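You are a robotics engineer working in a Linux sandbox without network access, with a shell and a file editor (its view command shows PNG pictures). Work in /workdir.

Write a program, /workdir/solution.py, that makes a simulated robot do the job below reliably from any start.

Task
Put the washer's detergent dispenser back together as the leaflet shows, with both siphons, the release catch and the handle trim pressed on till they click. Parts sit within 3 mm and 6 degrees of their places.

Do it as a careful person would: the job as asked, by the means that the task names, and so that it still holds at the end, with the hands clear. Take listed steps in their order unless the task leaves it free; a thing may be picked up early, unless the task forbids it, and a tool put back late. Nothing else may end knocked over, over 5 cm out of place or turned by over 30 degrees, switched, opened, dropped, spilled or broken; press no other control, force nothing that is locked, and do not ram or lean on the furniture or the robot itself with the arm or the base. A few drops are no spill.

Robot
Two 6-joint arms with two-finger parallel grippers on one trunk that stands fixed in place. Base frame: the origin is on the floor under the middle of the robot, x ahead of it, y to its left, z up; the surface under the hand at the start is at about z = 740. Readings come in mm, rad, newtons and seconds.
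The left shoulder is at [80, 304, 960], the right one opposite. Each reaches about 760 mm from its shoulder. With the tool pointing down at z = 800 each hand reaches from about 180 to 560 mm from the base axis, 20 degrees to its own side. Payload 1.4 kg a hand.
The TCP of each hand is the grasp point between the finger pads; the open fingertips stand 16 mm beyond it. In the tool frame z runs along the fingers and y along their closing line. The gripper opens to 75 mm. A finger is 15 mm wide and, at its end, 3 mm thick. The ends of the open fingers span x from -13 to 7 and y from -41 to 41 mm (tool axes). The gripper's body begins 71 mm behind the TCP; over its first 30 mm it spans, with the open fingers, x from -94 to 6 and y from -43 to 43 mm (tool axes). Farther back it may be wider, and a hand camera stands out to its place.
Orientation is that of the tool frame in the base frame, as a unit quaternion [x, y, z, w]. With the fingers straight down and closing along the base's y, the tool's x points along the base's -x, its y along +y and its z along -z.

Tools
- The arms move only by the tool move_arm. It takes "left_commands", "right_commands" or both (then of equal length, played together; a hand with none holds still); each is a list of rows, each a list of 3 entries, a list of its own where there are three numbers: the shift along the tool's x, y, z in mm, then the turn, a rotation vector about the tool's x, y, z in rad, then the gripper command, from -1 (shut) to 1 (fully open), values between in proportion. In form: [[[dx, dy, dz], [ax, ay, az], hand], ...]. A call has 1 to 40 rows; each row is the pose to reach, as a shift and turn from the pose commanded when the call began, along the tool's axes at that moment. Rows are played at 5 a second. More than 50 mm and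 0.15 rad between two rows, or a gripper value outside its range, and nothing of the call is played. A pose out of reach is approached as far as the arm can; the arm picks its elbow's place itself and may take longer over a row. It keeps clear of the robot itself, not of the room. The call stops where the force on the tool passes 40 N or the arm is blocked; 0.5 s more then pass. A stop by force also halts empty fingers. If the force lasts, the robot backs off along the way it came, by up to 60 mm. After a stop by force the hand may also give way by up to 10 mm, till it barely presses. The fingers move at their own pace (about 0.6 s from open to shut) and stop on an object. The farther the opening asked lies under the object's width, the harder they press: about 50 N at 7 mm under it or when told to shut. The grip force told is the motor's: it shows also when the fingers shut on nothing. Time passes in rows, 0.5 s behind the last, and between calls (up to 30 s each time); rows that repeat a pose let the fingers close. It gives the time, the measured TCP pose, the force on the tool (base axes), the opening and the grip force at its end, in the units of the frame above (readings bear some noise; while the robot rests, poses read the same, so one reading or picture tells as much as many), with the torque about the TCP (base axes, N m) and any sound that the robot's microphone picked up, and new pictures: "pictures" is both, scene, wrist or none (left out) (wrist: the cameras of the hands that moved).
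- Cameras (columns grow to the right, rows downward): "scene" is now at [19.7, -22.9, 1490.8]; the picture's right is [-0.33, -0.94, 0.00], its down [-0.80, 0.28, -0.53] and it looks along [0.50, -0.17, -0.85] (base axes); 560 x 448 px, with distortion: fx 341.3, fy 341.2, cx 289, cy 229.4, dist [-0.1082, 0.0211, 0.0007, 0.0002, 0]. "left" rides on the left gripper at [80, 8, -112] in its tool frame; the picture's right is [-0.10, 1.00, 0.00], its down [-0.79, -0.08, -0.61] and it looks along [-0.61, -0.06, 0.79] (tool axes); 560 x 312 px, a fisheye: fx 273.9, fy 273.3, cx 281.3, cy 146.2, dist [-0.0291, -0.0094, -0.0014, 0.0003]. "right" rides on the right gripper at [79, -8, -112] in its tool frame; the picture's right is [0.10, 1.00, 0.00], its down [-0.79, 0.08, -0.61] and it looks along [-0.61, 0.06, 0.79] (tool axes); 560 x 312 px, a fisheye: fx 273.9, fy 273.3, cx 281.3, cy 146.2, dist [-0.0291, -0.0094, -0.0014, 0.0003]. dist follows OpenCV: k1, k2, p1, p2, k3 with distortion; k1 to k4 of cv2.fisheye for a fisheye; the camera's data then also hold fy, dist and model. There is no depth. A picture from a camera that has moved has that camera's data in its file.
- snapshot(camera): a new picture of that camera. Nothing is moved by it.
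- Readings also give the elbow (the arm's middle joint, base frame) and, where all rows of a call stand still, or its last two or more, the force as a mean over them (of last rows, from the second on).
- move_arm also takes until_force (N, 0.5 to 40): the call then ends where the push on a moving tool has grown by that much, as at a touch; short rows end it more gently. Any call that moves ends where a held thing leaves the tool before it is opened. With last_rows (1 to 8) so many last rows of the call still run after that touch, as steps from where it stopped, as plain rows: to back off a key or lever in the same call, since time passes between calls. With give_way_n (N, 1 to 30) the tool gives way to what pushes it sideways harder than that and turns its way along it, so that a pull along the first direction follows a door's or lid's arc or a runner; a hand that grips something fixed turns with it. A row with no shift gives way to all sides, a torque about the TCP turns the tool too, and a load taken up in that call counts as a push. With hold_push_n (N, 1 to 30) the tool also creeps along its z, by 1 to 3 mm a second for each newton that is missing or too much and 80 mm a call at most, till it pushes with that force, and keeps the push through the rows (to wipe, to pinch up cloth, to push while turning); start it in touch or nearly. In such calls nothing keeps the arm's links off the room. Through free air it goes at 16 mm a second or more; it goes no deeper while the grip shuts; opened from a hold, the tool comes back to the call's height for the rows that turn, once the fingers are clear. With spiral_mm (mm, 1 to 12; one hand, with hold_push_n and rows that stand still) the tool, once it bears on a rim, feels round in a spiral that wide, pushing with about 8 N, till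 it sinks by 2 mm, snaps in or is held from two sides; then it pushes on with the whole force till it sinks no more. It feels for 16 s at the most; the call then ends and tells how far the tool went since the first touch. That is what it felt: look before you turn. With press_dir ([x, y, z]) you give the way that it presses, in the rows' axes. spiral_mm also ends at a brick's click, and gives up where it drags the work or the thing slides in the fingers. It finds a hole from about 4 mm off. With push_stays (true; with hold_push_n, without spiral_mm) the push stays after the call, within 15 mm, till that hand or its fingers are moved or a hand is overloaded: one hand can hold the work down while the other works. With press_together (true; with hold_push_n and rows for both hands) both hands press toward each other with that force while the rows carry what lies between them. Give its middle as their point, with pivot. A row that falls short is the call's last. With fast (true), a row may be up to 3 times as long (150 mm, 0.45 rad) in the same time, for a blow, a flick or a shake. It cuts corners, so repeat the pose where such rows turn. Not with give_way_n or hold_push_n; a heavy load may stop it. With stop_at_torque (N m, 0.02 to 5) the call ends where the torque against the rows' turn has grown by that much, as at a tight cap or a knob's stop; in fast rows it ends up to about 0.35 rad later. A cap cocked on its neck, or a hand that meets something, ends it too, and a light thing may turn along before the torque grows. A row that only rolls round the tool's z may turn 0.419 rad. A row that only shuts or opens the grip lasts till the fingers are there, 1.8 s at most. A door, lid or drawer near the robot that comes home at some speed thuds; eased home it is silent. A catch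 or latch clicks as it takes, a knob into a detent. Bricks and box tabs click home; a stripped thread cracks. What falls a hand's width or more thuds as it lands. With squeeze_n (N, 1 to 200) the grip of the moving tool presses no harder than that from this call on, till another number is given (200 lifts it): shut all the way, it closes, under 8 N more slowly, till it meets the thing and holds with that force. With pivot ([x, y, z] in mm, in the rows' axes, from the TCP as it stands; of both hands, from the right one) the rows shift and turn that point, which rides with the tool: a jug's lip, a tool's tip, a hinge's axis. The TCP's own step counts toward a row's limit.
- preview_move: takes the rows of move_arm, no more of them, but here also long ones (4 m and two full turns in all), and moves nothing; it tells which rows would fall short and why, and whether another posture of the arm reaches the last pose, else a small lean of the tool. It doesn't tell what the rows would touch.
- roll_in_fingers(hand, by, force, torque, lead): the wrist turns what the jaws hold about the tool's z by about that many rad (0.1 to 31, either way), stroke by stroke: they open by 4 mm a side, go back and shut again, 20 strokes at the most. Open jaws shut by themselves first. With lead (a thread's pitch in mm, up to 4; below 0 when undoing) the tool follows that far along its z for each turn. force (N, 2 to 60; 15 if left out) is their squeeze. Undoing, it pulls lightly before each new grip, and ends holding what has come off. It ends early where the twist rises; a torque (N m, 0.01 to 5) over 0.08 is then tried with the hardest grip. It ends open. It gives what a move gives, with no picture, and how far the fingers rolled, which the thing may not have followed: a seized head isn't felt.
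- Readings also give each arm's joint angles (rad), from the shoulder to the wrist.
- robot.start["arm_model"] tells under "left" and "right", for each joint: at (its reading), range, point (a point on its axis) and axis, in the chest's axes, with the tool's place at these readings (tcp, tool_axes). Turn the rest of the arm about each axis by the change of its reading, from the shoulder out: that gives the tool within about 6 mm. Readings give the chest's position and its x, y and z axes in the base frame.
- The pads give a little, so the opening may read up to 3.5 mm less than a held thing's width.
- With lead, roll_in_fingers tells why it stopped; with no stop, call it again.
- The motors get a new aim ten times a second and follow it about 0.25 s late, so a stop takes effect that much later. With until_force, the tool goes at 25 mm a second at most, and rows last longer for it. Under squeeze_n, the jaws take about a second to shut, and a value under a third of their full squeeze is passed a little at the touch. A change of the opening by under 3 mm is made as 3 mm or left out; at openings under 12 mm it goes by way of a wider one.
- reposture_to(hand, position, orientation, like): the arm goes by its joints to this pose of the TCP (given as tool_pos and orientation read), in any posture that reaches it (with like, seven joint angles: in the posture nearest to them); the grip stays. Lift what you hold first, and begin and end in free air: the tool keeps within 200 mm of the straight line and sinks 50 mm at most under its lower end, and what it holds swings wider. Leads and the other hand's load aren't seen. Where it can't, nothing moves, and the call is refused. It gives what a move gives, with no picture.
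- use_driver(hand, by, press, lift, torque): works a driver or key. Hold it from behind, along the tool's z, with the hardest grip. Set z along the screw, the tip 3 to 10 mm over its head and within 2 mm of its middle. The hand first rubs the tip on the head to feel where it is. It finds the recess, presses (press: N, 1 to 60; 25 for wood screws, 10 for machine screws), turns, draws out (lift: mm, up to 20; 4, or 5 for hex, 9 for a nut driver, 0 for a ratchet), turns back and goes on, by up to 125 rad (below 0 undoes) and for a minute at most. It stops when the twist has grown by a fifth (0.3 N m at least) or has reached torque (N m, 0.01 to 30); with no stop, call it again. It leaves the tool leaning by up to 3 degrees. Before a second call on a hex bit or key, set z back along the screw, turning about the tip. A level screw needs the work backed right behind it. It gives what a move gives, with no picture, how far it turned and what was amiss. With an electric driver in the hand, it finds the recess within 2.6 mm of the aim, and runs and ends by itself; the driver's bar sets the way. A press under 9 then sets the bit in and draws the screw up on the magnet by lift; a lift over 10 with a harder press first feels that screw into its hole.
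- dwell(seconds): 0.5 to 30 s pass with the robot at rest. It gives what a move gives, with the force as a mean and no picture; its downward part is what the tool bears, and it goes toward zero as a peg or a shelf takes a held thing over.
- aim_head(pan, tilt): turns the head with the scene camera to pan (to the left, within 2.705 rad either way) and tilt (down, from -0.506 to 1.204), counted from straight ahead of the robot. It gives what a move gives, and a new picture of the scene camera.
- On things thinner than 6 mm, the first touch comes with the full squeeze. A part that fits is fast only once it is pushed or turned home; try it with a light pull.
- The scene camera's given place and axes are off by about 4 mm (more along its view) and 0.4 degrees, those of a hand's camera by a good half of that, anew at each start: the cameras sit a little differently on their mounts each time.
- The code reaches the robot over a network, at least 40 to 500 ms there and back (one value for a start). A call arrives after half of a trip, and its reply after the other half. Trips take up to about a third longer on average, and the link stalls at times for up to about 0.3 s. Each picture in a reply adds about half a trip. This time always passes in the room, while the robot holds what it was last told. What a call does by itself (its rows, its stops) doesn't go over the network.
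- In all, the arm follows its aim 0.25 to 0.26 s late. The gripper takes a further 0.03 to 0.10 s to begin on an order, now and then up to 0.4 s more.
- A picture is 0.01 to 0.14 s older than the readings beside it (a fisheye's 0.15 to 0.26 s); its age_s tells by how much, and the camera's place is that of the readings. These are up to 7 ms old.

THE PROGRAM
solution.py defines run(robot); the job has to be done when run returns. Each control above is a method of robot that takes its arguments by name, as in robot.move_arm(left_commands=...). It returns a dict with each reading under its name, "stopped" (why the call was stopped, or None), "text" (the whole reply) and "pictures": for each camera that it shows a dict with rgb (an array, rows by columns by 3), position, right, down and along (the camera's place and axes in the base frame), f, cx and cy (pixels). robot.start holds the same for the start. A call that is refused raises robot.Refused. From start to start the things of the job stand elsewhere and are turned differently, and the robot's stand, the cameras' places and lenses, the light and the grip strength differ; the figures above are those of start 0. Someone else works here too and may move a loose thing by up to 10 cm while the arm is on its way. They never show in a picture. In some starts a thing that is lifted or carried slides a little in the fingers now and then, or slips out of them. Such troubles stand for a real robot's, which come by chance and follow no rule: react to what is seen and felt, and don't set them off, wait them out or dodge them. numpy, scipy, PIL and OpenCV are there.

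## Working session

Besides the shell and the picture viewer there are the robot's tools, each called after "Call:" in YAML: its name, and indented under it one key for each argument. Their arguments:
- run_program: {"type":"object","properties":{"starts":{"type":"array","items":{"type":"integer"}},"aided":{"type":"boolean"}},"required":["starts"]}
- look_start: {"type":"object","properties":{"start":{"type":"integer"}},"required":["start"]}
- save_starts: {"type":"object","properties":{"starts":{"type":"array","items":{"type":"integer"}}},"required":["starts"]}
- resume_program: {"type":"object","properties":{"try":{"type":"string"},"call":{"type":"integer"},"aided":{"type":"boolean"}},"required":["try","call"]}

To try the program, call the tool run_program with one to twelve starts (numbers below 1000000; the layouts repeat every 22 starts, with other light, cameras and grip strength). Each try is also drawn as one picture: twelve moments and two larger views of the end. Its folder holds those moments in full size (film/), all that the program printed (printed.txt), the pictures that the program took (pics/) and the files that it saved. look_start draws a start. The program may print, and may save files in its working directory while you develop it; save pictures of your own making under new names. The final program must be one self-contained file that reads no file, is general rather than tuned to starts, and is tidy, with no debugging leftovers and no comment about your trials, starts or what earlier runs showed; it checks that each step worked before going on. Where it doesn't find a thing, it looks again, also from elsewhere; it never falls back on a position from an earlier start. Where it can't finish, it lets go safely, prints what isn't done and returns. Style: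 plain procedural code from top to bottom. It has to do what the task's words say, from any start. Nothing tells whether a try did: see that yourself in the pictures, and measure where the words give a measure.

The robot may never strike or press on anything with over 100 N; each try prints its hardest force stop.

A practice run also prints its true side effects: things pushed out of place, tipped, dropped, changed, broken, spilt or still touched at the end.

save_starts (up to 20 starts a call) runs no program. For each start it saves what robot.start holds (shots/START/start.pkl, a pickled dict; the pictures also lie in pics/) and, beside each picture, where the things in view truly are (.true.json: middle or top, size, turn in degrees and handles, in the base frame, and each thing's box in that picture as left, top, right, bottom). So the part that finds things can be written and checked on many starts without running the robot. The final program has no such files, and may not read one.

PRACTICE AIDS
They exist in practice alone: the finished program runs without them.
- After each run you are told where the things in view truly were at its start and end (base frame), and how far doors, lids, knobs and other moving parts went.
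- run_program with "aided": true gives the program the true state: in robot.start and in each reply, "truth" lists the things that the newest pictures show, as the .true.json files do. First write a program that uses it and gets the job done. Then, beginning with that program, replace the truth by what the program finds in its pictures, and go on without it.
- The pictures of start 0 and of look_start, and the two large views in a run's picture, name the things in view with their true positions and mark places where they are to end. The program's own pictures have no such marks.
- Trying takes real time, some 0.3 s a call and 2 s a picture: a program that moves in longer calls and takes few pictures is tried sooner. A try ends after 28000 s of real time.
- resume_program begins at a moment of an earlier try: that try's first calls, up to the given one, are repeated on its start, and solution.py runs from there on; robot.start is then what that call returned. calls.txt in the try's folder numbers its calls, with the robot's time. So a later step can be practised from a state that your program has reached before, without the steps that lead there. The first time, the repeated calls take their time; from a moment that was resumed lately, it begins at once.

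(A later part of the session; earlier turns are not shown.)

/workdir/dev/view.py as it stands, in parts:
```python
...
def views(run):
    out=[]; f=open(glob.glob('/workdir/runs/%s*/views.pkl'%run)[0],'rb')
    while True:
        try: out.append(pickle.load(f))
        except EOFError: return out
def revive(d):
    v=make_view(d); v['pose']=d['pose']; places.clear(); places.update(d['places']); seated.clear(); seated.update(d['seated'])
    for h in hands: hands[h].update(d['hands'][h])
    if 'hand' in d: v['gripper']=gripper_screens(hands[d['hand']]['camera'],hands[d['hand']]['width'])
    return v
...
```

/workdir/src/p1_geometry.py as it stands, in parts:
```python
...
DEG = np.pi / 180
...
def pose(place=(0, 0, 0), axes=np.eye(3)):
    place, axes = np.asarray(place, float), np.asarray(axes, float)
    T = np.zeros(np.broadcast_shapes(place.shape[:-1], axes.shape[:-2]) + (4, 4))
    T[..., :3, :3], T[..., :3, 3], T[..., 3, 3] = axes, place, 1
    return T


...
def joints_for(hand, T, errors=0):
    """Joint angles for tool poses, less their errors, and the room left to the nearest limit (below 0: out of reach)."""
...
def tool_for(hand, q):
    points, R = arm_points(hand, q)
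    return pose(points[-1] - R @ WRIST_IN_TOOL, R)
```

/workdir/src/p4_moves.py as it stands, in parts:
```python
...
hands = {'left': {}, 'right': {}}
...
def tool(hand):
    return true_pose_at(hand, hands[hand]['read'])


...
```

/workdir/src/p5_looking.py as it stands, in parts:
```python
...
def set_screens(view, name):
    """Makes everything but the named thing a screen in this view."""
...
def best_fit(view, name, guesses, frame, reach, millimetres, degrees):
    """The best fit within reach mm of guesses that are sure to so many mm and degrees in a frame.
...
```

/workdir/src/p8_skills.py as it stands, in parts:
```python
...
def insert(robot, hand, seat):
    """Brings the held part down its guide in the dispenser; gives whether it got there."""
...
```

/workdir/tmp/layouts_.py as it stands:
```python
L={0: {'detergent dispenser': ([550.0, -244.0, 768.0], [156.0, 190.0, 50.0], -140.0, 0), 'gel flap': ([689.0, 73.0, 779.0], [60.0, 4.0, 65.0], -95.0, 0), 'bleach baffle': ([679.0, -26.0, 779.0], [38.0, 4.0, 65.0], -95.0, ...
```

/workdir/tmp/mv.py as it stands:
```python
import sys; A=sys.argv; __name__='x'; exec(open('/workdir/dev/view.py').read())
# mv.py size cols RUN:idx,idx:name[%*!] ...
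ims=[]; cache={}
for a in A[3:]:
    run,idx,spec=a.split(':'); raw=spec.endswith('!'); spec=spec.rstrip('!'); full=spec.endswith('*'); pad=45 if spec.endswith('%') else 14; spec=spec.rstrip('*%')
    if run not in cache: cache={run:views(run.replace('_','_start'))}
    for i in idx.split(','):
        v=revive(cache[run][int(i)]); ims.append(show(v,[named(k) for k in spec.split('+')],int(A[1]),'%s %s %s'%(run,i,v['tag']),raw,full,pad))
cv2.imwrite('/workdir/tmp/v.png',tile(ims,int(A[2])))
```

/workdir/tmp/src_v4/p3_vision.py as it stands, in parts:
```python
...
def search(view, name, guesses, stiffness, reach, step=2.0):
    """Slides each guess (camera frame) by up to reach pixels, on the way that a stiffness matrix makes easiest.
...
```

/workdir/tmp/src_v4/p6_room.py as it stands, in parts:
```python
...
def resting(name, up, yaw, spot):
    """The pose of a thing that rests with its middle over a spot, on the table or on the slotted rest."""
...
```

```bash
cd /workdir && cat > tmp/d1.py <<'E'
import sys,glob,re
for d in sorted(glob.glob('/workdir/runs/%s_*'%sys.argv[1])):
    print('==',d[-3:]); drop=None; first=None; n=0
    for l in open(d+'/printed.txt',errors='replace'):
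        m=re.findall(r'#(\d+) ',l); n=int(m[-1]) if m else n
        l=re.sub(r'^(#\d+ )+','',l).strip()
        if l.startswith('FORCED'): drop=re.search(r'row (\S+) height (\d+)',l).groups(); first=None; n0=n
        if l.startswith('STATE') and drop and not first: first=re.sub(r'\s+',' ',l[l.index(']')+1:]).replace('.0','')
        if l.startswith('RESULT'):
            a=l.split(); print(' ',a[1][:3]+a[2][:3],a[3],a[4],'v%s-%d'%(n0 if drop else '',n),'h'+drop[1] if drop else '-','|',first,'|',re.search(r'\[\(.*|\[\]',l).group(0).replace('.0','').split(' t=')[0]); drop=first=None
E
python tmp/d1.py 029
```

```text
== 243
  blusip READY 1 v35-45 h28 |  [1. 0. 0.] true [([389, 345, 749], 63, 90)] | [([433, 492, 757], -30, 0)]
  relcat READY 0 v52-54 h100 |  [0. 0. 1.] true [([472, 44, 751], 168, 0)] | [([472, 44, 751], 168, 0)]
  hantri READY 0 v59-62 h67 |  [0. 0. 1.] true [([360, 411, 747], -110, 0)] | [([360, 411, 747], -110, 0)]
  sofcov READY 0 v72-75 h92 |  [0. 0. 1.] true [([570, -71, 756], 131, 4)] | [([570, -71, 756], 131, 4)]
  fropan NOMOVE 1 v82-98 h140 |  [ 0. -1. 0.] true [([627, 237, 758], -157, 102)] | [([627, 237, 758], -157, 102)]
  gelfla NOTFOUND 0 v104-117 h99 | None | [([565, 186, 770], -145, 101)]
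  relcat NOMOVE 0 v122-124 h99 |  [0. 0. 1.] true [([469, 47, 781], 168, 1)] | [([469, 47, 781], 168, 1)]
  hantri READY 0 v130-132 h86 |  [-0. 0. 1.] true [([360, 411, 747], -110, 0)] | [([360, 411, 747], -110, 0)]
  blebaf READY 1 v142-153 h102 |  [0. 1. 0.] true [([464, 285, 742], -162, 90)] | [([345, 448, 773], -180, 0)]
== 244
  blusip READY 2 v11-35 h81 |  [1. 0. 0.] true [([309, -15, 749], 26, 89)] | [([343, 90, 757], -121, 0)]
  relcat NOMOVE 0 v40-42 h99 |  [-0. 0. 1.] true [([512, -254, 805], -101, 1)] | [([512, -254, 805], -101, 1)]
  hantri READY 0 v51-53 h103 |  [ 0. -0. 1.] true [([354, -298, 798], 89, 1)] | [([354, -298, 798], 89, 1)]
  sofcov NOMOVE 0 v58-67 h101 |  [0. 0. 1.] true [([449, -325, 804], 93, 9)] | [([449, -325, 804], 93, 9)]
  fropan READY 1 v74-88 h100 |  [0. 0. 1.] true [([640, 49, 776], -67, 0)] | [([340, -44, 776], -61, 0)]
  gelfla NOMOVE 0 v93-99 h102 |  [0. 1. 0.] true [([507, -48, 748], -3, 90)] | [([507, -48, 748], -3, 90)]
  fropan NOMOVE 0 v105-111 h105 |  [ 0. -1. 0.] true [([380, -98, 770], -52, 90)] | [([380, -98, 770], -52, 90)]
  hantri READY 0 v120-123 h180 |  [ 0. -0. 1.] true [([249, -393, 797], 41, 0)] | [([249, -393, 797], 41, 0)]
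  blebaf READY 3 v128-157 h77 |  [0. 1. 0.] true [([511, -155, 742], -92, 90)] | [([338, -46, 773], -29, 1)]
== 245
  blusip READY 1 v32-41 h35 |  [1. 0. 0.] true [([381, 376, 749], 4, 90)] | [([300, 133, 757], 26, 0)]
  relcat READY 2 v46-63 h73 |  [0. 1. 0.] true [([431, -241, 749], 83, 90)] | [([300, -316, 751], 149, 0)]
  hantri READY 0 v70-73 h62 |  [0. 0. 1.] true [([634, -354, 747], -98, 180)] | [([634, -354, 747], -98, 180)]
  sofcov READY 0 v79-82 h77 |  [0. 0. 1.] true [([501, -200, 755], 153, 2)] | [([501, -200, 755], 153, 2)]
  fropan NOTFOUND 3 v89-116 h104 |  [ 0. -1. 0.] true [([436, 113, 765], 160, 89)] | [([436, 106, 766], 160, 74)]
  gelfla NOTFOUND 0 v123-135 h129 | None | [([442, 190, 753], 99, 105)]
  relcat READY 0 v140-144 h77 |  [0. 0. 1.] true [([341, -283, 751], 152, 0)] | [([341, -283, 751], 152, 0)]
  hantri READY 0 v151-153 h70 |  [0. 0. 1.] true [([630, -354, 775], -110, 174)] | [([630, -354, 775], -110, 174)]
  blebaf NOMOVE 0 v159-162 h99 |  [0. 1. 0.] true [([487, 211, 779], -76, 0)] | [([487, 211, 779], -76, 0)]
  relcat READY 0 v167-170 h78 |  [0. 0. 1.] true [([341, -283, 751], 152, 0)] | [([341, -283, 751], 152, 0)]
== 246
  blusip READY 2 v26-42 h37 |  [1. 0. 0.] true [([405, -367, 749], -43, 89)] | [([344, -360, 757], -83, 0)]
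  relcat READY 4 v54-90 h98 |  [ 0. 0. -1.] true [([397, 86, 783], 24, 1)] | [([295, 311, 751], 32, 0)]
  hantri READY 0 v95-97 h100 |  [-0. 0. 1.] true [([400, -213, 747], -179, 0)] | [([400, -213, 747], -179, 0)]
  sofcov READY 0 v103-106 h81 |  [0. 0. 1.] true [([521, -89, 756], 143, 0)] | [([521, -89, 756], 143, 0)]
  fropan NOMOVE 4 v113-138 h99 |  [ 0. -1. 0.] true [([345, -182, 754], -16, 90)] | [([345, -182, 754], -16, 90)]
  gelfla READY 0 v144-146 h99 |  [0. 0. 1.] true [([345, 20, 792], -19, 94)] | [([345, 20, 792], -19, 94)]
  relcat READY 0 v151-154 h101 |  [0. 0. 1.] true [([311, 306, 751], 32, 0)] | [([311, 306, 751], 32, 0)]
  hantri NOMOVE 0 v-177 - | None | [([334, -144, 763], 162, 0)]
  blebaf READY 4 v194-232 h100 |  [0. 1. 0.] true [([447, 214, 748], -138, 90)] | [([302, 131, 773], 150, 0)]
  relcat READY 0 v238-241 h81 |  [0. 0. 1.] true [([367, 162, 751], 7, 0)] | [([367, 162, 751], 7, 0)]
== 247
  blusip READY 2 v32-51 h75 |  [1. 0. 0.] true [([449, 197, 752], -118, 89)] | [([297, 317, 757], 128, 0)]
== 248
  blusip READY 2 v17-42 h100 |  [1. 0. 0.] true [([473, -413, 749], 161, 89)] | [([343, 43, 757], -157, 0)]
  relcat READY 0 v47-52 h100 |  [0. 0. 1.] true [([467, -286, 754], 139, 0)] | [([467, -286, 754], 139, 0)]
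  hantri READY 0 v59-62 h44 |  [0. 0. 1.] true [([595, -319, 750], -87, 0)] | [([595, -319, 750], -87, 0)]
  sofcov READY 0 v68-71 h33 |  [0. 0. 1.] true [([508, -555, 753], -134, 0)] | [([508, -555, 753], -134, 0)]
  fropan READY 1 v78-88 h122 |  [ 0. -1. 0.] true [([390, 17, 754], 126, 90)] | [([337, -454, 776], -70, 0)]
  gelfla READY 1 v93-105 h100 |  [0. 1. 0.] true [([200, 13, 742], -34, 90)] | [([386, -2, 773], -120, 1)]
  relcat NOMOVE 0 v110-115 h99 |  [-0. -1. 0.] true [([359, -218, 756], -120, 91)] | [([359, -218, 756], -120, 91)]
  fropan READY 1 v120-132 h99 |  [ 0. -0.9 0.4] true [([333, -299, 757], -14, 64)] | [([343, -449, 776], -30, 0)]
  hantri READY 0 v137-139 h73 |  [0. 0. 1.] true [([460, -307, 751], -116, 90)] | [([460, -307, 751], -116, 90)]
  blebaf NOMOVE 0 v144-148 h77 |  [0. 1. 0.] true [([442, 16, 746], 165, 92)] | [([442, 16, 746], 165, 92)]
== 250
  blusip READY 2 v33-51 h91 |  [1. 0. 0.] true [([602, -238, 749], -4, 89)] | [([342, -315, 757], 61, 0)]
  relcat READY 0 v56-58 h69 |  [0. 0. 1.] true [([350, -394, 751], 152, 0)] | [([350, -394, 751], 152, 0)]
  hantri READY 0 v64-69 h79 |  [0. 0. 1.] true [([506, -85, 748], 171, 90)] | [([506, -85, 748], 171, 90)]
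  sofcov READY 0 v75-81 h101 |  [0. 0. 1.] true [([368, -88, 805], -4, 1)] | [([368, -88, 805], -4, 1)]
  fropan NOMOVE 2 v88-105 h102 |  [ 0. -1. 0.] true [([500, 264, 759], -112, 99)] | [([497, 270, 760], -122, 106)]
  gelfla NOTFOUND 0 v112-130 h83 | None | [([496, 52, 773], 105, 90)]
  relcat READY 1 v135-147 h82 |  [ 0. -1. 0.] true [([510, -194, 749], -117, 90)] | [([387, -446, 751], 119, 0)]
  hantri NOTFOUND 0 v154-164 h104 | None | [([420, 26, 801], -175, 90)]
  blebaf READY 0 v170-175 h100 |  [-0. 0. 1.] true [([342, 17, 805], -155, 59)] | [([342, 17, 805], -155, 59)]
  relcat READY 1 v182-193 h53 |  [0. 1. 0.] true [([437, -368, 749], 118, 90)] | [([387, -495, 751], -180, 0)]
== 255
  blusip READY 0 v33-36 h79 |  [0. 0. 1.] true [([330, -399, 757], -77, 0)] | [([330, -399, 757], -77, 0)]
  relcat READY 1 v42-53 h37 |  [0. 1. 0.] true [([550, -264, 749], -149, 90)] | [([296, -312, 751], -61, 0)]
  hantri READY 0 v60-64 h106 |  [-0. 0. 1.] true [([373, -18, 798], -8, 1)] | [([373, -18, 798], -8, 1)]
  sofcov READY 0 v71-74 h73 |  [0. 0. 1.] true [([608, -293, 753], -178, 0)] | [([608, -293, 753], -178, 0)]
  fropan READY 0 v81-85 h100 |  [0. 0. 1.] true [([384, 309, 776], 54, 0)] | [([384, 309, 776], 54, 0)]
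  gelfla READY 1 v92-106 h99 |  [0. 1. 0.] true [([567, 21, 745], -3, 90)] | [([340, -132, 773], -150, 0)]
  relcat READY 1 v111-121 h74 |  [ 0. -1. 0.] true [([472, -205, 749], 137, 90)] | [([436, -404, 751], -1, 0)]
  fropan READY 6 v126-166 h98 |  [ 0. -1. 0.] true [([412, 290, 754], 61, 90)] | [([387, 447, 776], 180, 0)]
  hantri NOMOVE 0 v-186 - | None | [([394, -15, 798], -2, 1)]
  blebaf NOTFOUND 0 v193-211 h99 | None | [([415, 58, 806], -156, 56)]
  relcat READY 4 v218-254 h85 |  [ 0. 0. -1.] true [([429, -403, 784], -1, 1)] | [([342, -223, 751], -90, 0)]
== 256
  blusip READY 2 v27-47 h58 |  [1. 0. 0.] true [([494, -149, 749], -43, 89)] | [([432, 0, 757], 88, 0)]
  relcat NOMOVE 0 v-55 - | None | [([712, -88, 751], 69, 0)]
  hantri READY 0 v61-64 h91 |  [0. 0. 1.] true [([466, 130, 750], 151, 4)] | [([466, 130, 750], 151, 4)]
  sofcov READY 0 v70-73 h86 |  [0. 0. 1.] true [([389, 6, 753], 55, 0)] | [([389, 6, 753], 55, 0)]
  fropan READY 1 v78-91 h115 |  [ 0. -1. 0.] true [([293, 81, 754], -65, 90)] | [([340, 175, 776], -61, 0)]
  gelfla NOMOVE 0 v96-99 h82 |  [0. 1. 0.] true [([461, 407, 746], -142, 92)] | [([461, 407, 746], -142, 92)]
  fropan READY 0 v104-106 h103 |  [0. 0. 1.] true [([355, 169, 776], -55, 0)] | [([355, 169, 776], -55, 0)]
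  hantri NOMOVE 0 v-121 - | None | [([457, 177, 750], 180, 0)]
  blebaf NOTFOUND 0 v126-140 h99 | None | [([525, 321, 809], -179, 64)]
== 257
  blusip READY 2 v32-48 h99 |  [1. 0. 0.] true [([345, -336, 749], -78, 89)] | [([298, -223, 757], 88, 0)]
  relcat READY 0 v55-58 h73 |  [0. 0. 1.] true [([482, -447, 751], -98, 0)] | [([482, -447, 751], -98, 0)]
  hantri READY 0 v64-67 h94 |  [ 0. -0. 1.] true [([432, -8, 800], 4, 1)] | [([432, -8, 800], 4, 1)]
  sofcov READY 0 v74-77 h83 |  [0. 0. 1.] true [([489, -149, 755], -10, 2)] | [([489, -149, 755], -10, 2)]
  fropan READY 1 v82-93 h109 |  [ 0. -1. 0.] true [([522, 119, 754], 177, 90)] | [([332, -491, 776], 151, 0)]
  gelfla READY 2 v100-118 h77 |  [0. 1. 0.] true [([459, 106, 745], 19, 90)] | [([299, 268, 773], -180, 1)]
  relcat READY 1 v124-136 h76 |  [-1. 0. 0.] true [([489, -242, 755], 171, 90)] | [([296, -310, 751], 30, 0)]
  fropan NOTFOUND 0 v141-156 h107 | None | [([421, 11, 821], -167, 90)]
  hantri NOMOVE 0 v-157 - | None | [([426, 12, 800], 14, 1)]
  blebaf READY 2 v162-181 h99 |  [0. 1. 0.] true [([406, 191, 745], 7, 93)] | [([301, 181, 773], 0, 0)]
  relcat READY 0 v188-190 h87 |  [0. 0. 1.] true [([437, -109, 753], -180, 16)] | [([437, -109, 753], -180, 16)]
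```

```bash
cd /workdir
cat > tmp/d2.py <<'E'
import sys,pickle,numpy as np
np.set_printoptions(precision=0,suppress=True,linewidth=170)
def load(f):
    with open(f,'rb') as fh:
        while True:
            try: yield pickle.load(fh)
            except EOFError: break
for run,t in (('027_start204',876),('027_start213',362),('028_start231',738),('028_start232',745),('028_start238',245),('028_start238',1129)):
    C=list(load('/workdir/runs/%s/calls.pkl'%run)); k=min(range(len(C)),key=lambda i:abs(C[i]['time']-t)); h=C[k]['hand']
    j=k
    while C[j-1]['load'] or C[j-1]['hand']!=h: j-=1
    print(run,C[k]['load'])
    for c in C[j-1:k+1]:
        if c['hand']==h: print('   t %.1f'%(c['time']-C[j-1]['time']),c['read'][:3,3],'aim',c['aim'][:3,3],'w %.1f'%c['width'])
E
python tmp/d2.py
```

```text
027_start204 front panel
   t 0.0 [614. 125. 795.] aim [615. 125. 794.] w 15.5
   t 1.8 [609. 128. 823.] aim [613. 126. 834.] w 15.5
   t 6.4 [360.  97. 830.] aim [359.  96. 828.] w 0.0
027_start213 green siphon
   t 0.0 [ 390. -501.  778.] aim [ 390. -500.  777.] w 16.8
   t 1.6 [ 387. -499.  813.] aim [ 388. -500.  817.] w 16.8
   t 7.7 [ 370. -106.  876.] aim [338. -63. 844.] w 0.0
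028_start231 release catch
   t 0.0 [ 435. -406.  763.] aim [ 433. -406.  759.] w 29.4
   t 1.5 [ 431. -405.  795.] aim [ 432. -407.  799.] w 29.4
   t 4.3 [ 443. -351.  833.] aim [ 438. -105.  841.] w 0.0
028_start232 front panel
   t 0.0 [648. 482. 814.] aim [648. 479. 810.] w 15.6
   t 1.7 [639. 480. 834.] aim [647. 479. 850.] w 15.6
   t 3.5 [635. 479. 911.] aim [392. 345. 865.] w 0.0
028_start238 blue siphon
   t 0.0 [ 462. -393.  760.] aim [ 461. -394.  758.] w 16.2
   t 1.7 [ 457. -391.  794.] aim [ 459. -392.  798.] w 16.2
   t 10.8 [ 286. -380.  843.] aim [ 284. -380.  845.] w 0.0
028_start238 front panel
   t 0.0 [570. 218. 812.] aim [570. 217. 813.] w 15.4
   t 2.5 [569. 219. 848.] aim [569. 217. 853.] w 0.0
```

```bash
cd /workdir && grep -n "calib\|release catch" runs/029_start256/printed.txt | cut -c1-150 | head -24; grep -n "stopped" runs/029_*/printed.txt | grep -v blocked | cut -c1-220; cat tmp/q8.py; cat tmp/p1.py
```

```text
8:room release catch 1.00 [708.1 -81.9 751. ]
14:calib left dispenser 1 [543.5 241.3 741.8] [-0.   0.1  0.1  0.4 -2.6 -0.1] [2.4 7.7 0.6]
15:#1 calib left dispenser 2 [542.1 240.9 742.4] [-0.2  0.2  0.1  0.3 -2.8 -1.2] [2.3 6.  1.1]
16:#2 calib left rest 3 [535.6 508.5 738.8] [-0.4  0.3  0.1  0.4 -2.9 -1. ] [2.7 6.  3. ]
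17:#3 calib left rest 4 [534.7 505.5 739. ] [-0.5 -0.1  0.4  0.6 -3.  -1.4] [4.3 5.4 1.9]
18:#4 calib left dispenser 5 [542.3 241.1 743.4] [-0.4 -0.2  0.4  0.7 -3.  -1.6] [4.7 5.4 1.2]
30:calib right dispenser 1 [458.7 282.3 745.8] [ 0.3 -2.  -1.3 -4.6  1.2  0.4] [-31.7  -1.  -13. ]
31:#15 calib right dispenser 2 [461.  282.5 743.4] [ 0.7 -2.  -1.  -4.8  1.4  0.9] [-31.2  -2.9 -13. ]
32:#16 calib right dispenser 3 [459.4 282.5 742.9] [ 0.6 -2.  -1.2 -4.7  1.4  0.6] [-31.5  -2.4 -14. ]
33:#17 calib right dispenser 3 [459.4 282.5 742.9] [ 0.6 -2.  -1.2 -4.7  1.4  0.6] [-31.5  -2.4 -14. ]
34:#18 calib right dispenser 4 [460.1 281.8 743.1] [ 0.4 -1.7 -1.7 -4.5  0.9  0.5] [-32.9  -2.2 -14.1]
35:#19 calib right dispenser 5 [460.  282.5 742. ] [ 0.4 -1.5 -1.8 -4.6  0.9  0.5] [-33.3  -2.3 -13.2]
83:inspect release catch right 1.00 [716.  -85.7 750.8] [-0. -0.  1.]
84:#48 mouth release catch 22.0 0.13
85:STATE release catch [716.  -85.7 751. ] [0. 0. 1.] true [([711.0, -89.0, 751.0], 67.0, 0)]
86:plan release catch 10.8 right w30+28 lean 56->50 skew 31 roll 40->-66 m 0.39 0.71 to [295.  90.] up [0. 0. 1.] yaw -60 gap 24
94:inspect release catch right 0.00 [719.7 -84.8 751. ] [-0.  0.  1.]
95:#54 inspect release catch right 1.00 [718.8 -87.  750.7] [-0.  0.  1.]
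96:#55 mouth release catch 22.0 0.05
97:STATE release catch [718.8 -87.  751. ] [0. 0. 1.] true [([712.0, -88.0, 751.0], 69.0, 0)]
98:plan release catch inf NO MOVE
99:RESULT release catch NOMOVE 0 [0. 0. 1.] [([712.0, -88.0, 751.0], 69.0, 0)] t=405
runs/029_start246/printed.txt:138:#76    >> stops so far: 1, the hardest at 40 N | stopped in row 3 (left hand): the force on the tool passed its limit at 40 N (the readings are from after the stop); the commanded pose i
runs/029_start246/printed.txt:369:#211    >> stops so far: 1, the hardest at 40 N | stopped in row 6 (left hand): the held thing left the tool; the commanded pose is now the measured one [ 0.  -0.8  0.5] t=1577
runs/029_start255/printed.txt:306:#175    >> stops so far: 1, the hardest at 40 N | stopped in row 1 (left hand): the force on the tool passed its limit at 40 N (the readings are from after the stop); the commanded pose 
runs/029_start257/printed.txt:71:#39    >> stopped in row 8 (right hand): the held thing left the tool; the commanded pose is now the measured one [ 0.1 -0.5  0.2] t=364
import sys; A=sys.argv; __name__='x'; exec(open('/workdir/dev/view.py').read())
import zlib
def state(run,i):
    d=views(run)[i]; revive(d); room.update(pickle.loads(zlib.decompress(d['room'])))
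state('027_start198',101); t=time.time(); plan_part('gel flap',places['dispenser']); print(time.time()-t)
c,T,o=picking_costs('gel flap',obstacles(all_but('gel flap'))); print(np.isfinite(c).sum(1),c.min(1))
state('027_start213',98); n='release catch'; T0=places[n]
for tilts in ((0,),(-30,-15,0,15,30),(-45,-30,-15,0,15,30,45)):
    SKEWS[n]=((-20,-10,0,10,20),tilts); out=[]
    for r in (690,700,710,720,730,740):
        row=[]
        for yaw in (0,30,60,90,120,150):
            place(n,resting(n,Z,yaw*DEG,(60+r,-300+10))); row.append(picking_costs(n,obstacles(all_but(n,'leaflet')))[0].min())
        out.append('%d:'%r+','.join('%.0f'%x for x in row))
    print(tilts,*out)
exec(open('/workdir/dev/off.py').read())
from layouts_ import L
TN={'dispenser':'detergent dispenser','rest':'slotted rest'}
for h in hands: hands[h]['drift']=np.zeros(9)
def setup(k):
    P,R=pickle.load(open('tmp/room%d.pkl'%k,'rb')); places.clear(); places.update(P); room.update(R); seated.clear()
    for n in ['rest','dispenser']+list(PARTS):
        t=L[k].get(TN.get(n,n))
        if t and 'siph' not in n: places[n]=resting(n,Z,t[2]*DEG,t[0])
        elif t: places[n]=resting(n,X,(t[2]+90)*DEG,t[0])
N=[0]
def carry_out(robot,m):
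    N[0]+=1
    if m['home']: seated[m['name']]=m['goal']; place('dispenser',places['dispenser'])
    else: place(m['name'],m['goal'])
def find(robot,name): return True
def survey(*a): pass
def wake(*a): pass
def park(*a): pass
def check_all(*a): pass
if __name__=='__main__':
  for k in map(int,sys.argv[1:]):
    setup(k); t=time.time(); N[0]=0; print('== layout',k); run(None); print('moves',N[0],'%.0fs'%(time.time()-t))
```

```bash
cd /workdir && sed -n 86,94p runs/029_start256/printed.txt | cut -c1-150; python - <<'E'
import sys; sys.path.insert(0,'/workdir/tmp')
from layouts_ import L
import numpy as np
for k in range(22):
    out=[]
    for n,t in L[k].items():
        if n in('leaflet','drying mat','slotted rest'): continue
        r=min(np.hypot(t[0][0]-60,t[0][1]-s*300) for s in(1,-1))
        if r>620: out.append('%s %d (%d,%d)'%(n.split()[1],r,*t[0][:2]))
    print(k,*out,sep=' | ')
E
python tmp/mv.py 330 5 '029_256:49,50,51,52,53:catch%'
```

```text
plan release catch 10.8 right w30+28 lean 56->50 skew 31 roll 40->-66 m 0.39 0.71 to [295.  90.] up [0. 0. 1.] yaw -60 gap 24
  pick 0.96 [ 17.5 -17.4  44.6][ 0.5 -0.4  0.8] anchor [ 2.  -0.4  1. ]
#49   pick 0.74 [ 3.1  1.8 18.7][ 0.6 -0.5  0.3] anchor [3.7 0.9 3.6]
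#50   pick 0.00 [-17.1  15.4  -7.4][-1.3 -2.   0.1] anchor [3.7 0.9 3.6]
#51    >> stops so far: 1 | stopped in row 11 (right hand): the arm was blocked; the commanded pose is now the measured one [ 7.3  1.3 -1.1] t=375
  pick 0.24 [ 17.6 -12.3   4.5][ 1.2  2.  -0.5] anchor [3.7 0.9 3.6]
#52   pick 0.17 [-3.4  3.9  0.3][-0.4 -0.6  0.3] anchor [3.7 0.9 3.6]
#53   shut 0.0 [-0.  -0.   1.7][-0.  -3.1  0. ]
inspect release catch right 0.00 [719.7 -84.8 751. ] [-0.  0.  1.]
0 | flap 668 (689,73) | baffle 676 (679,-26)
1 | dispenser 645 (655,49)
2 | panel 645 (656,53)
3 | trim 642 (699,-233)
4
5 | trim 621 (665,-159)
6 | cover 669 (619,-668)
7
8
9
10
11 | cover 665 (722,-229)
12
13 | catch 647 (694,-168)
14 | cover 661 (654,10) | catch 684 (711,-89)
15 | catch 656 (712,-226)
16
17 | flap 722 (763,135) | baffle 678 (695,62)
18 | flap 731 (732,12) | baffle 650 (666,-63)
19
20
21 | panel 630 (643,541)
```

View /workdir/tmp/v.png

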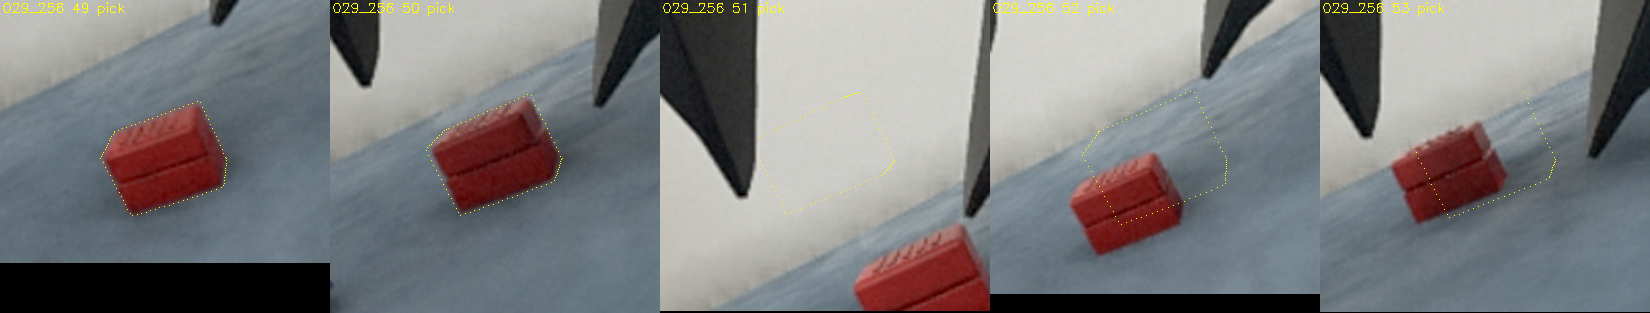

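```bash
cd /workdir && cat > tmp/w4.py <<'E'
import sys,time,zlib; A=sys.argv; __name__='x'; exec(open('/workdir/dev/view.py').read())
V=views('029_start256')
for i in (15,30,48,49,50,51,52,53):
    v=revive(V[i]); h=v['hand']; s=hands[h]; q,m=joints_for(h,s['read'])
    print(i,h,np.array(s['joints']),'ik',q,'m %.2f'%m,'aim m %.2f'%joints_for(h,s['aim'])[1],'aim-read',(s['aim']-s['read'])[:3,3],'fk err',(tool_for(h,q)-s['read'])[:3,3], 'tool',tool(h)[:3,3])
E
python tmp/w4.py
```

```text
15 right [0.93 1.05 0.   0.79 0.78 1.56 1.55] ik [0.93 1.06 0.78 0.78 1.56 1.55] m 0.19 aim m 0.19 aim-read [-1.67  1.42 -3.56] fk err [-0. -0. -0.] tool [379.81 241.9  902.57]
30 right [ 0.33  1.03  0.    0.96  1.13  1.48 -0.48] ik [ 0.33  1.02  0.96  1.12  1.48 -0.48] m 0.33 aim m 0.35 aim-read [-4.64 -1.5  -6.21] fk err [0. 0. 0.] tool [ 497.57 -148.95  816.04]
48 right [ 0.34  1.    0.    1.24  0.25  1.57 -1.56] ik [ 0.34  1.    1.25  0.25  1.57 -1.56] m 0.50 aim m 0.50 aim-read [ 0.51  1.56 -2.23] fk err [ 0. -0.  0.] tool [ 646.29 -129.4   831.14]
49 right [0.29 1.21 0.   0.93 0.16 1.65 0.69] ik [0.29 1.21 0.93 0.16 1.64 0.69] m 0.30 aim m 0.30 aim-read [ 0.6  -2.49 -2.4 ] fk err [0. 0. 0.] tool [682.85 -89.11 816.53]
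50 right [0.28 1.33 0.   0.81 0.17 1.65 0.7 ] ik [0.28 1.33 0.81 0.17 1.65 0.7 ] m 0.21 aim m 0.20 aim-read [ 1.37 -0.69 -2.24] fk err [0. 0. 0.] tool [694.27 -92.33 785.54]
51 right [0.28 1.52 0.   0.52 0.3  1.66 0.71] ik [0.28 1.53 0.51 0.31 1.66 0.71] m 0.05 aim m 0.06 aim-read [ 7.75  2.5  18.22] fk err [ 0. -0.  0.] tool [701.04 -89.74 751.1 ]
52 right [0.28 1.49 0.   0.48 0.29 1.68 0.71] ik [0.29 1.49 0.48 0.3  1.68 0.72] m 0.04 aim m 0.03 aim-read [-1.7 -0.1 -6.1] fk err [0. 0. 0.] tool [715.74 -86.32 794.53]
53 right [0.28 1.49 0.   0.54 0.29 1.67 0.71] ik [0.29 1.49 0.54 0.29 1.67 0.71] m 0.06 aim m 0.05 aim-read [ 0.38  1.   -2.21] fk err [ 0. -0.  0.] tool [705.31 -88.09 769.98]
```

```bash
cd /workdir && cat > tmp/w4.py <<'E'
import sys,time,zlib; A=sys.argv; __name__='x'; exec(open('/workdir/dev/view.py').read())
V=views('029_start256'); n='release catch'
for i in (48,49,50,51,52,53):
    v=revive(V[i]); set_screens(v,n); v['screens']=v['gripper']
    T0=resting(n,Z,67*DEG,(711,-89)); T,f,_=best_fit(v,n,[T0],pose(T0[:3,3]),60,15,2)
    print(i,'%.2f'%f,'seen-true',(T-T0)[:3,3],'age',v.get('age_s'),'t',V[i]['time'],[t['centre'] for t in V[i]['truth'] if t['name']==n])
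f=open('/workdir/runs/029_start256/calls.pkl','rb')
while True:
    try: c=pickle.load(f)
    except EOFError: break
    if V[48]['time']<c['time']<V[53]['time']+3: print('%.1f'%c['time'],c['read'][:3,3],c['aim'][:3,3],c['force'],joints_for('right',c['read'])[0],joints_for('right',c['aim'])[0])
E
python tmp/w4.py
```

```text
48 1.00 seen-true [ 5.81  4.17 -1.3 ] age 0.247 t 355.3 [[711.0, -89.0, 751.0]]
49 0.98 seen-true [10.44  2.69 -0.32] age 0.248 t 368.1 [[711.0, -89.0, 751.0]]
50 0.80 seen-true [14.05  3.82  2.34] age 0.228 t 369.9 [[711.0, -89.0, 751.0]]
51 0.83 seen-true [ -9.38  -3.16 -39.32] age 0.241 t 371.2 [[712.0, -88.0, 751.0]]
52 0.32 seen-true [ 2.53 13.16 -5.36] age 0.241 t 374.7 [[712.0, -88.0, 751.0]]
53 0.63 seen-true [12.78 17.72  5.1 ] age 0.242 t 378.3 [[712.0, -88.0, 751.0]]
368.1 [691.4 -96.2 785.3] [692.   -98.69 782.9 ] [-10.1, -3.9, 1.9] [0.29 1.21 0.93 0.16 1.64 0.69] [0.28 1.21 0.93 0.16 1.65 0.7 ]
369.9 [701.9 -99.5 754.1] [ 703.27 -100.19  751.86] [2.5, -0.1, 0.3] [0.28 1.33 0.81 0.17 1.65 0.7 ] [0.28 1.34 0.8  0.17 1.65 0.71]
371.2 [707.8 -97.3 720.1] [715.55 -94.8  738.32] [9.1, 2.5, -3.0] [0.28 1.53 0.51 0.31 1.66 0.71] [0.29 1.49 0.55 0.27 1.67 0.72]
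374.7 [724.  -93.2 752.2] [724.82 -90.94 760.32] [7.3, 1.3, -1.1] [0.29 1.52 0.44 0.32 1.67 0.71] [0.29 1.48 0.5  0.28 1.68 0.72]
378.3 [713.2 -95.4 738.2] [713.58 -94.4  735.99] [-5.4, -1.4, 0.3] [0.29 1.49 0.54 0.29 1.67 0.71] [0.29 1.51 0.51 0.3  1.67 0.71]
380.6 [714.1 -95.  736.3] [713.58 -94.4  735.99] [-1.2, -0.5, 0.3] [0.29 1.5  0.52 0.29 1.67 0.71] [0.29 1.51 0.51 0.3  1.67 0.71]
```

```bash
cd /workdir && ls && ls src tmp dev && wc -l src/* && cat dev/build.sh
```

```text
dev
pics
runs
shots
solution.py
src
start0
tmp
dev:
base.py
build.sh
crop.py
drop.py
e1.py
e2.py
e3.py
e4.py
e5.py
ed.py
endpose.py
eng0.py
layouts.py
log.py
mont.py
off.py
r1.py
resume.py
sum.py
view.py
vis0.py
x0.py
x1.py
x2.py
x3.py
x4.py
x5.py
x7.py
y1.py
y2.py
y3.py

src:
p1_geometry.py
p2_shapes.py
p3_vision.py
p4_moves.py
p5_looking.py
p6_room.py
p7_planning.py
p8_skills.py
p9_run.py

tmp:
a.png
b.png
b1.py
c1.py
c2.py
d1.py
d2.py
e1.py
e2.py
e3.py
e4.py
f1.py
f2.py
f3.py
f4.py
f5.py
f6.py
fit_011_start12.pkl
fit_011_start2.pkl
g1.py
g10.py
g2.py
g3.py
g4.py
g5.py
g6.py
g7.py
g8.py
g9.py
k.py
k2.py
keep.pkl
layouts.png
layouts_.py
m0.png
m1.png
m1.py
m2.png
m2.py
m3.png
mk_layouts.py
mv.py
o.txt
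o1.txt
o2.txt
p1.py
pa.txt
pb.txt
plans.txt
poses1.pkl
poses2.pkl
pv.py
q1.py
q2.py
q3.py
q4.py
q5.py
q6.py
q7.py
q8.py
room0.pkl
room1.pkl
room10.pkl
room11.pkl
room12.pkl
room13.pkl
room14.pkl
room15.pkl
room16.pkl
room17.pkl
room18.pkl
room19.pkl
room2.pkl
room20.pkl
room21.pkl
room3.pkl
room4.pkl
room5.pkl
room6.pkl
room7.pkl
room8.pkl
room9.pkl
s1.py
s1_100.png
s1_109.png
s2.py
src_v1
src_v2
src_v3
src_v4
state.py
t1.py
t2.py
t3.py
t4.py
t5.py
t6.py
t7.py
v.png
v2.png
w1.py
w2.py
w3.py
w4.py
  121 src/p1_geometry.py
  147 src/p2_shapes.py
  251 src/p3_vision.py
  117 src/p4_moves.py
  186 src/p5_looking.py
  137 src/p6_room.py
  293 src/p7_planning.py
  532 src/p8_skills.py
   88 src/p9_run.py
 1872 total
#!/bin/bash
# dev build (with logging); "final" strips the DEV lines
cd /workdir
if [ "$1" = final ]; then cat src/p*.py | grep -v '# DEV$' > solution.py; else cat src/p*.py dev/log.py "$@" > solution.py; fi
python -c "import ast;ast.parse(open('solution.py').read())"; python -m pyflakes solution.py 2>/dev/null | head; wc -l solution.py
```

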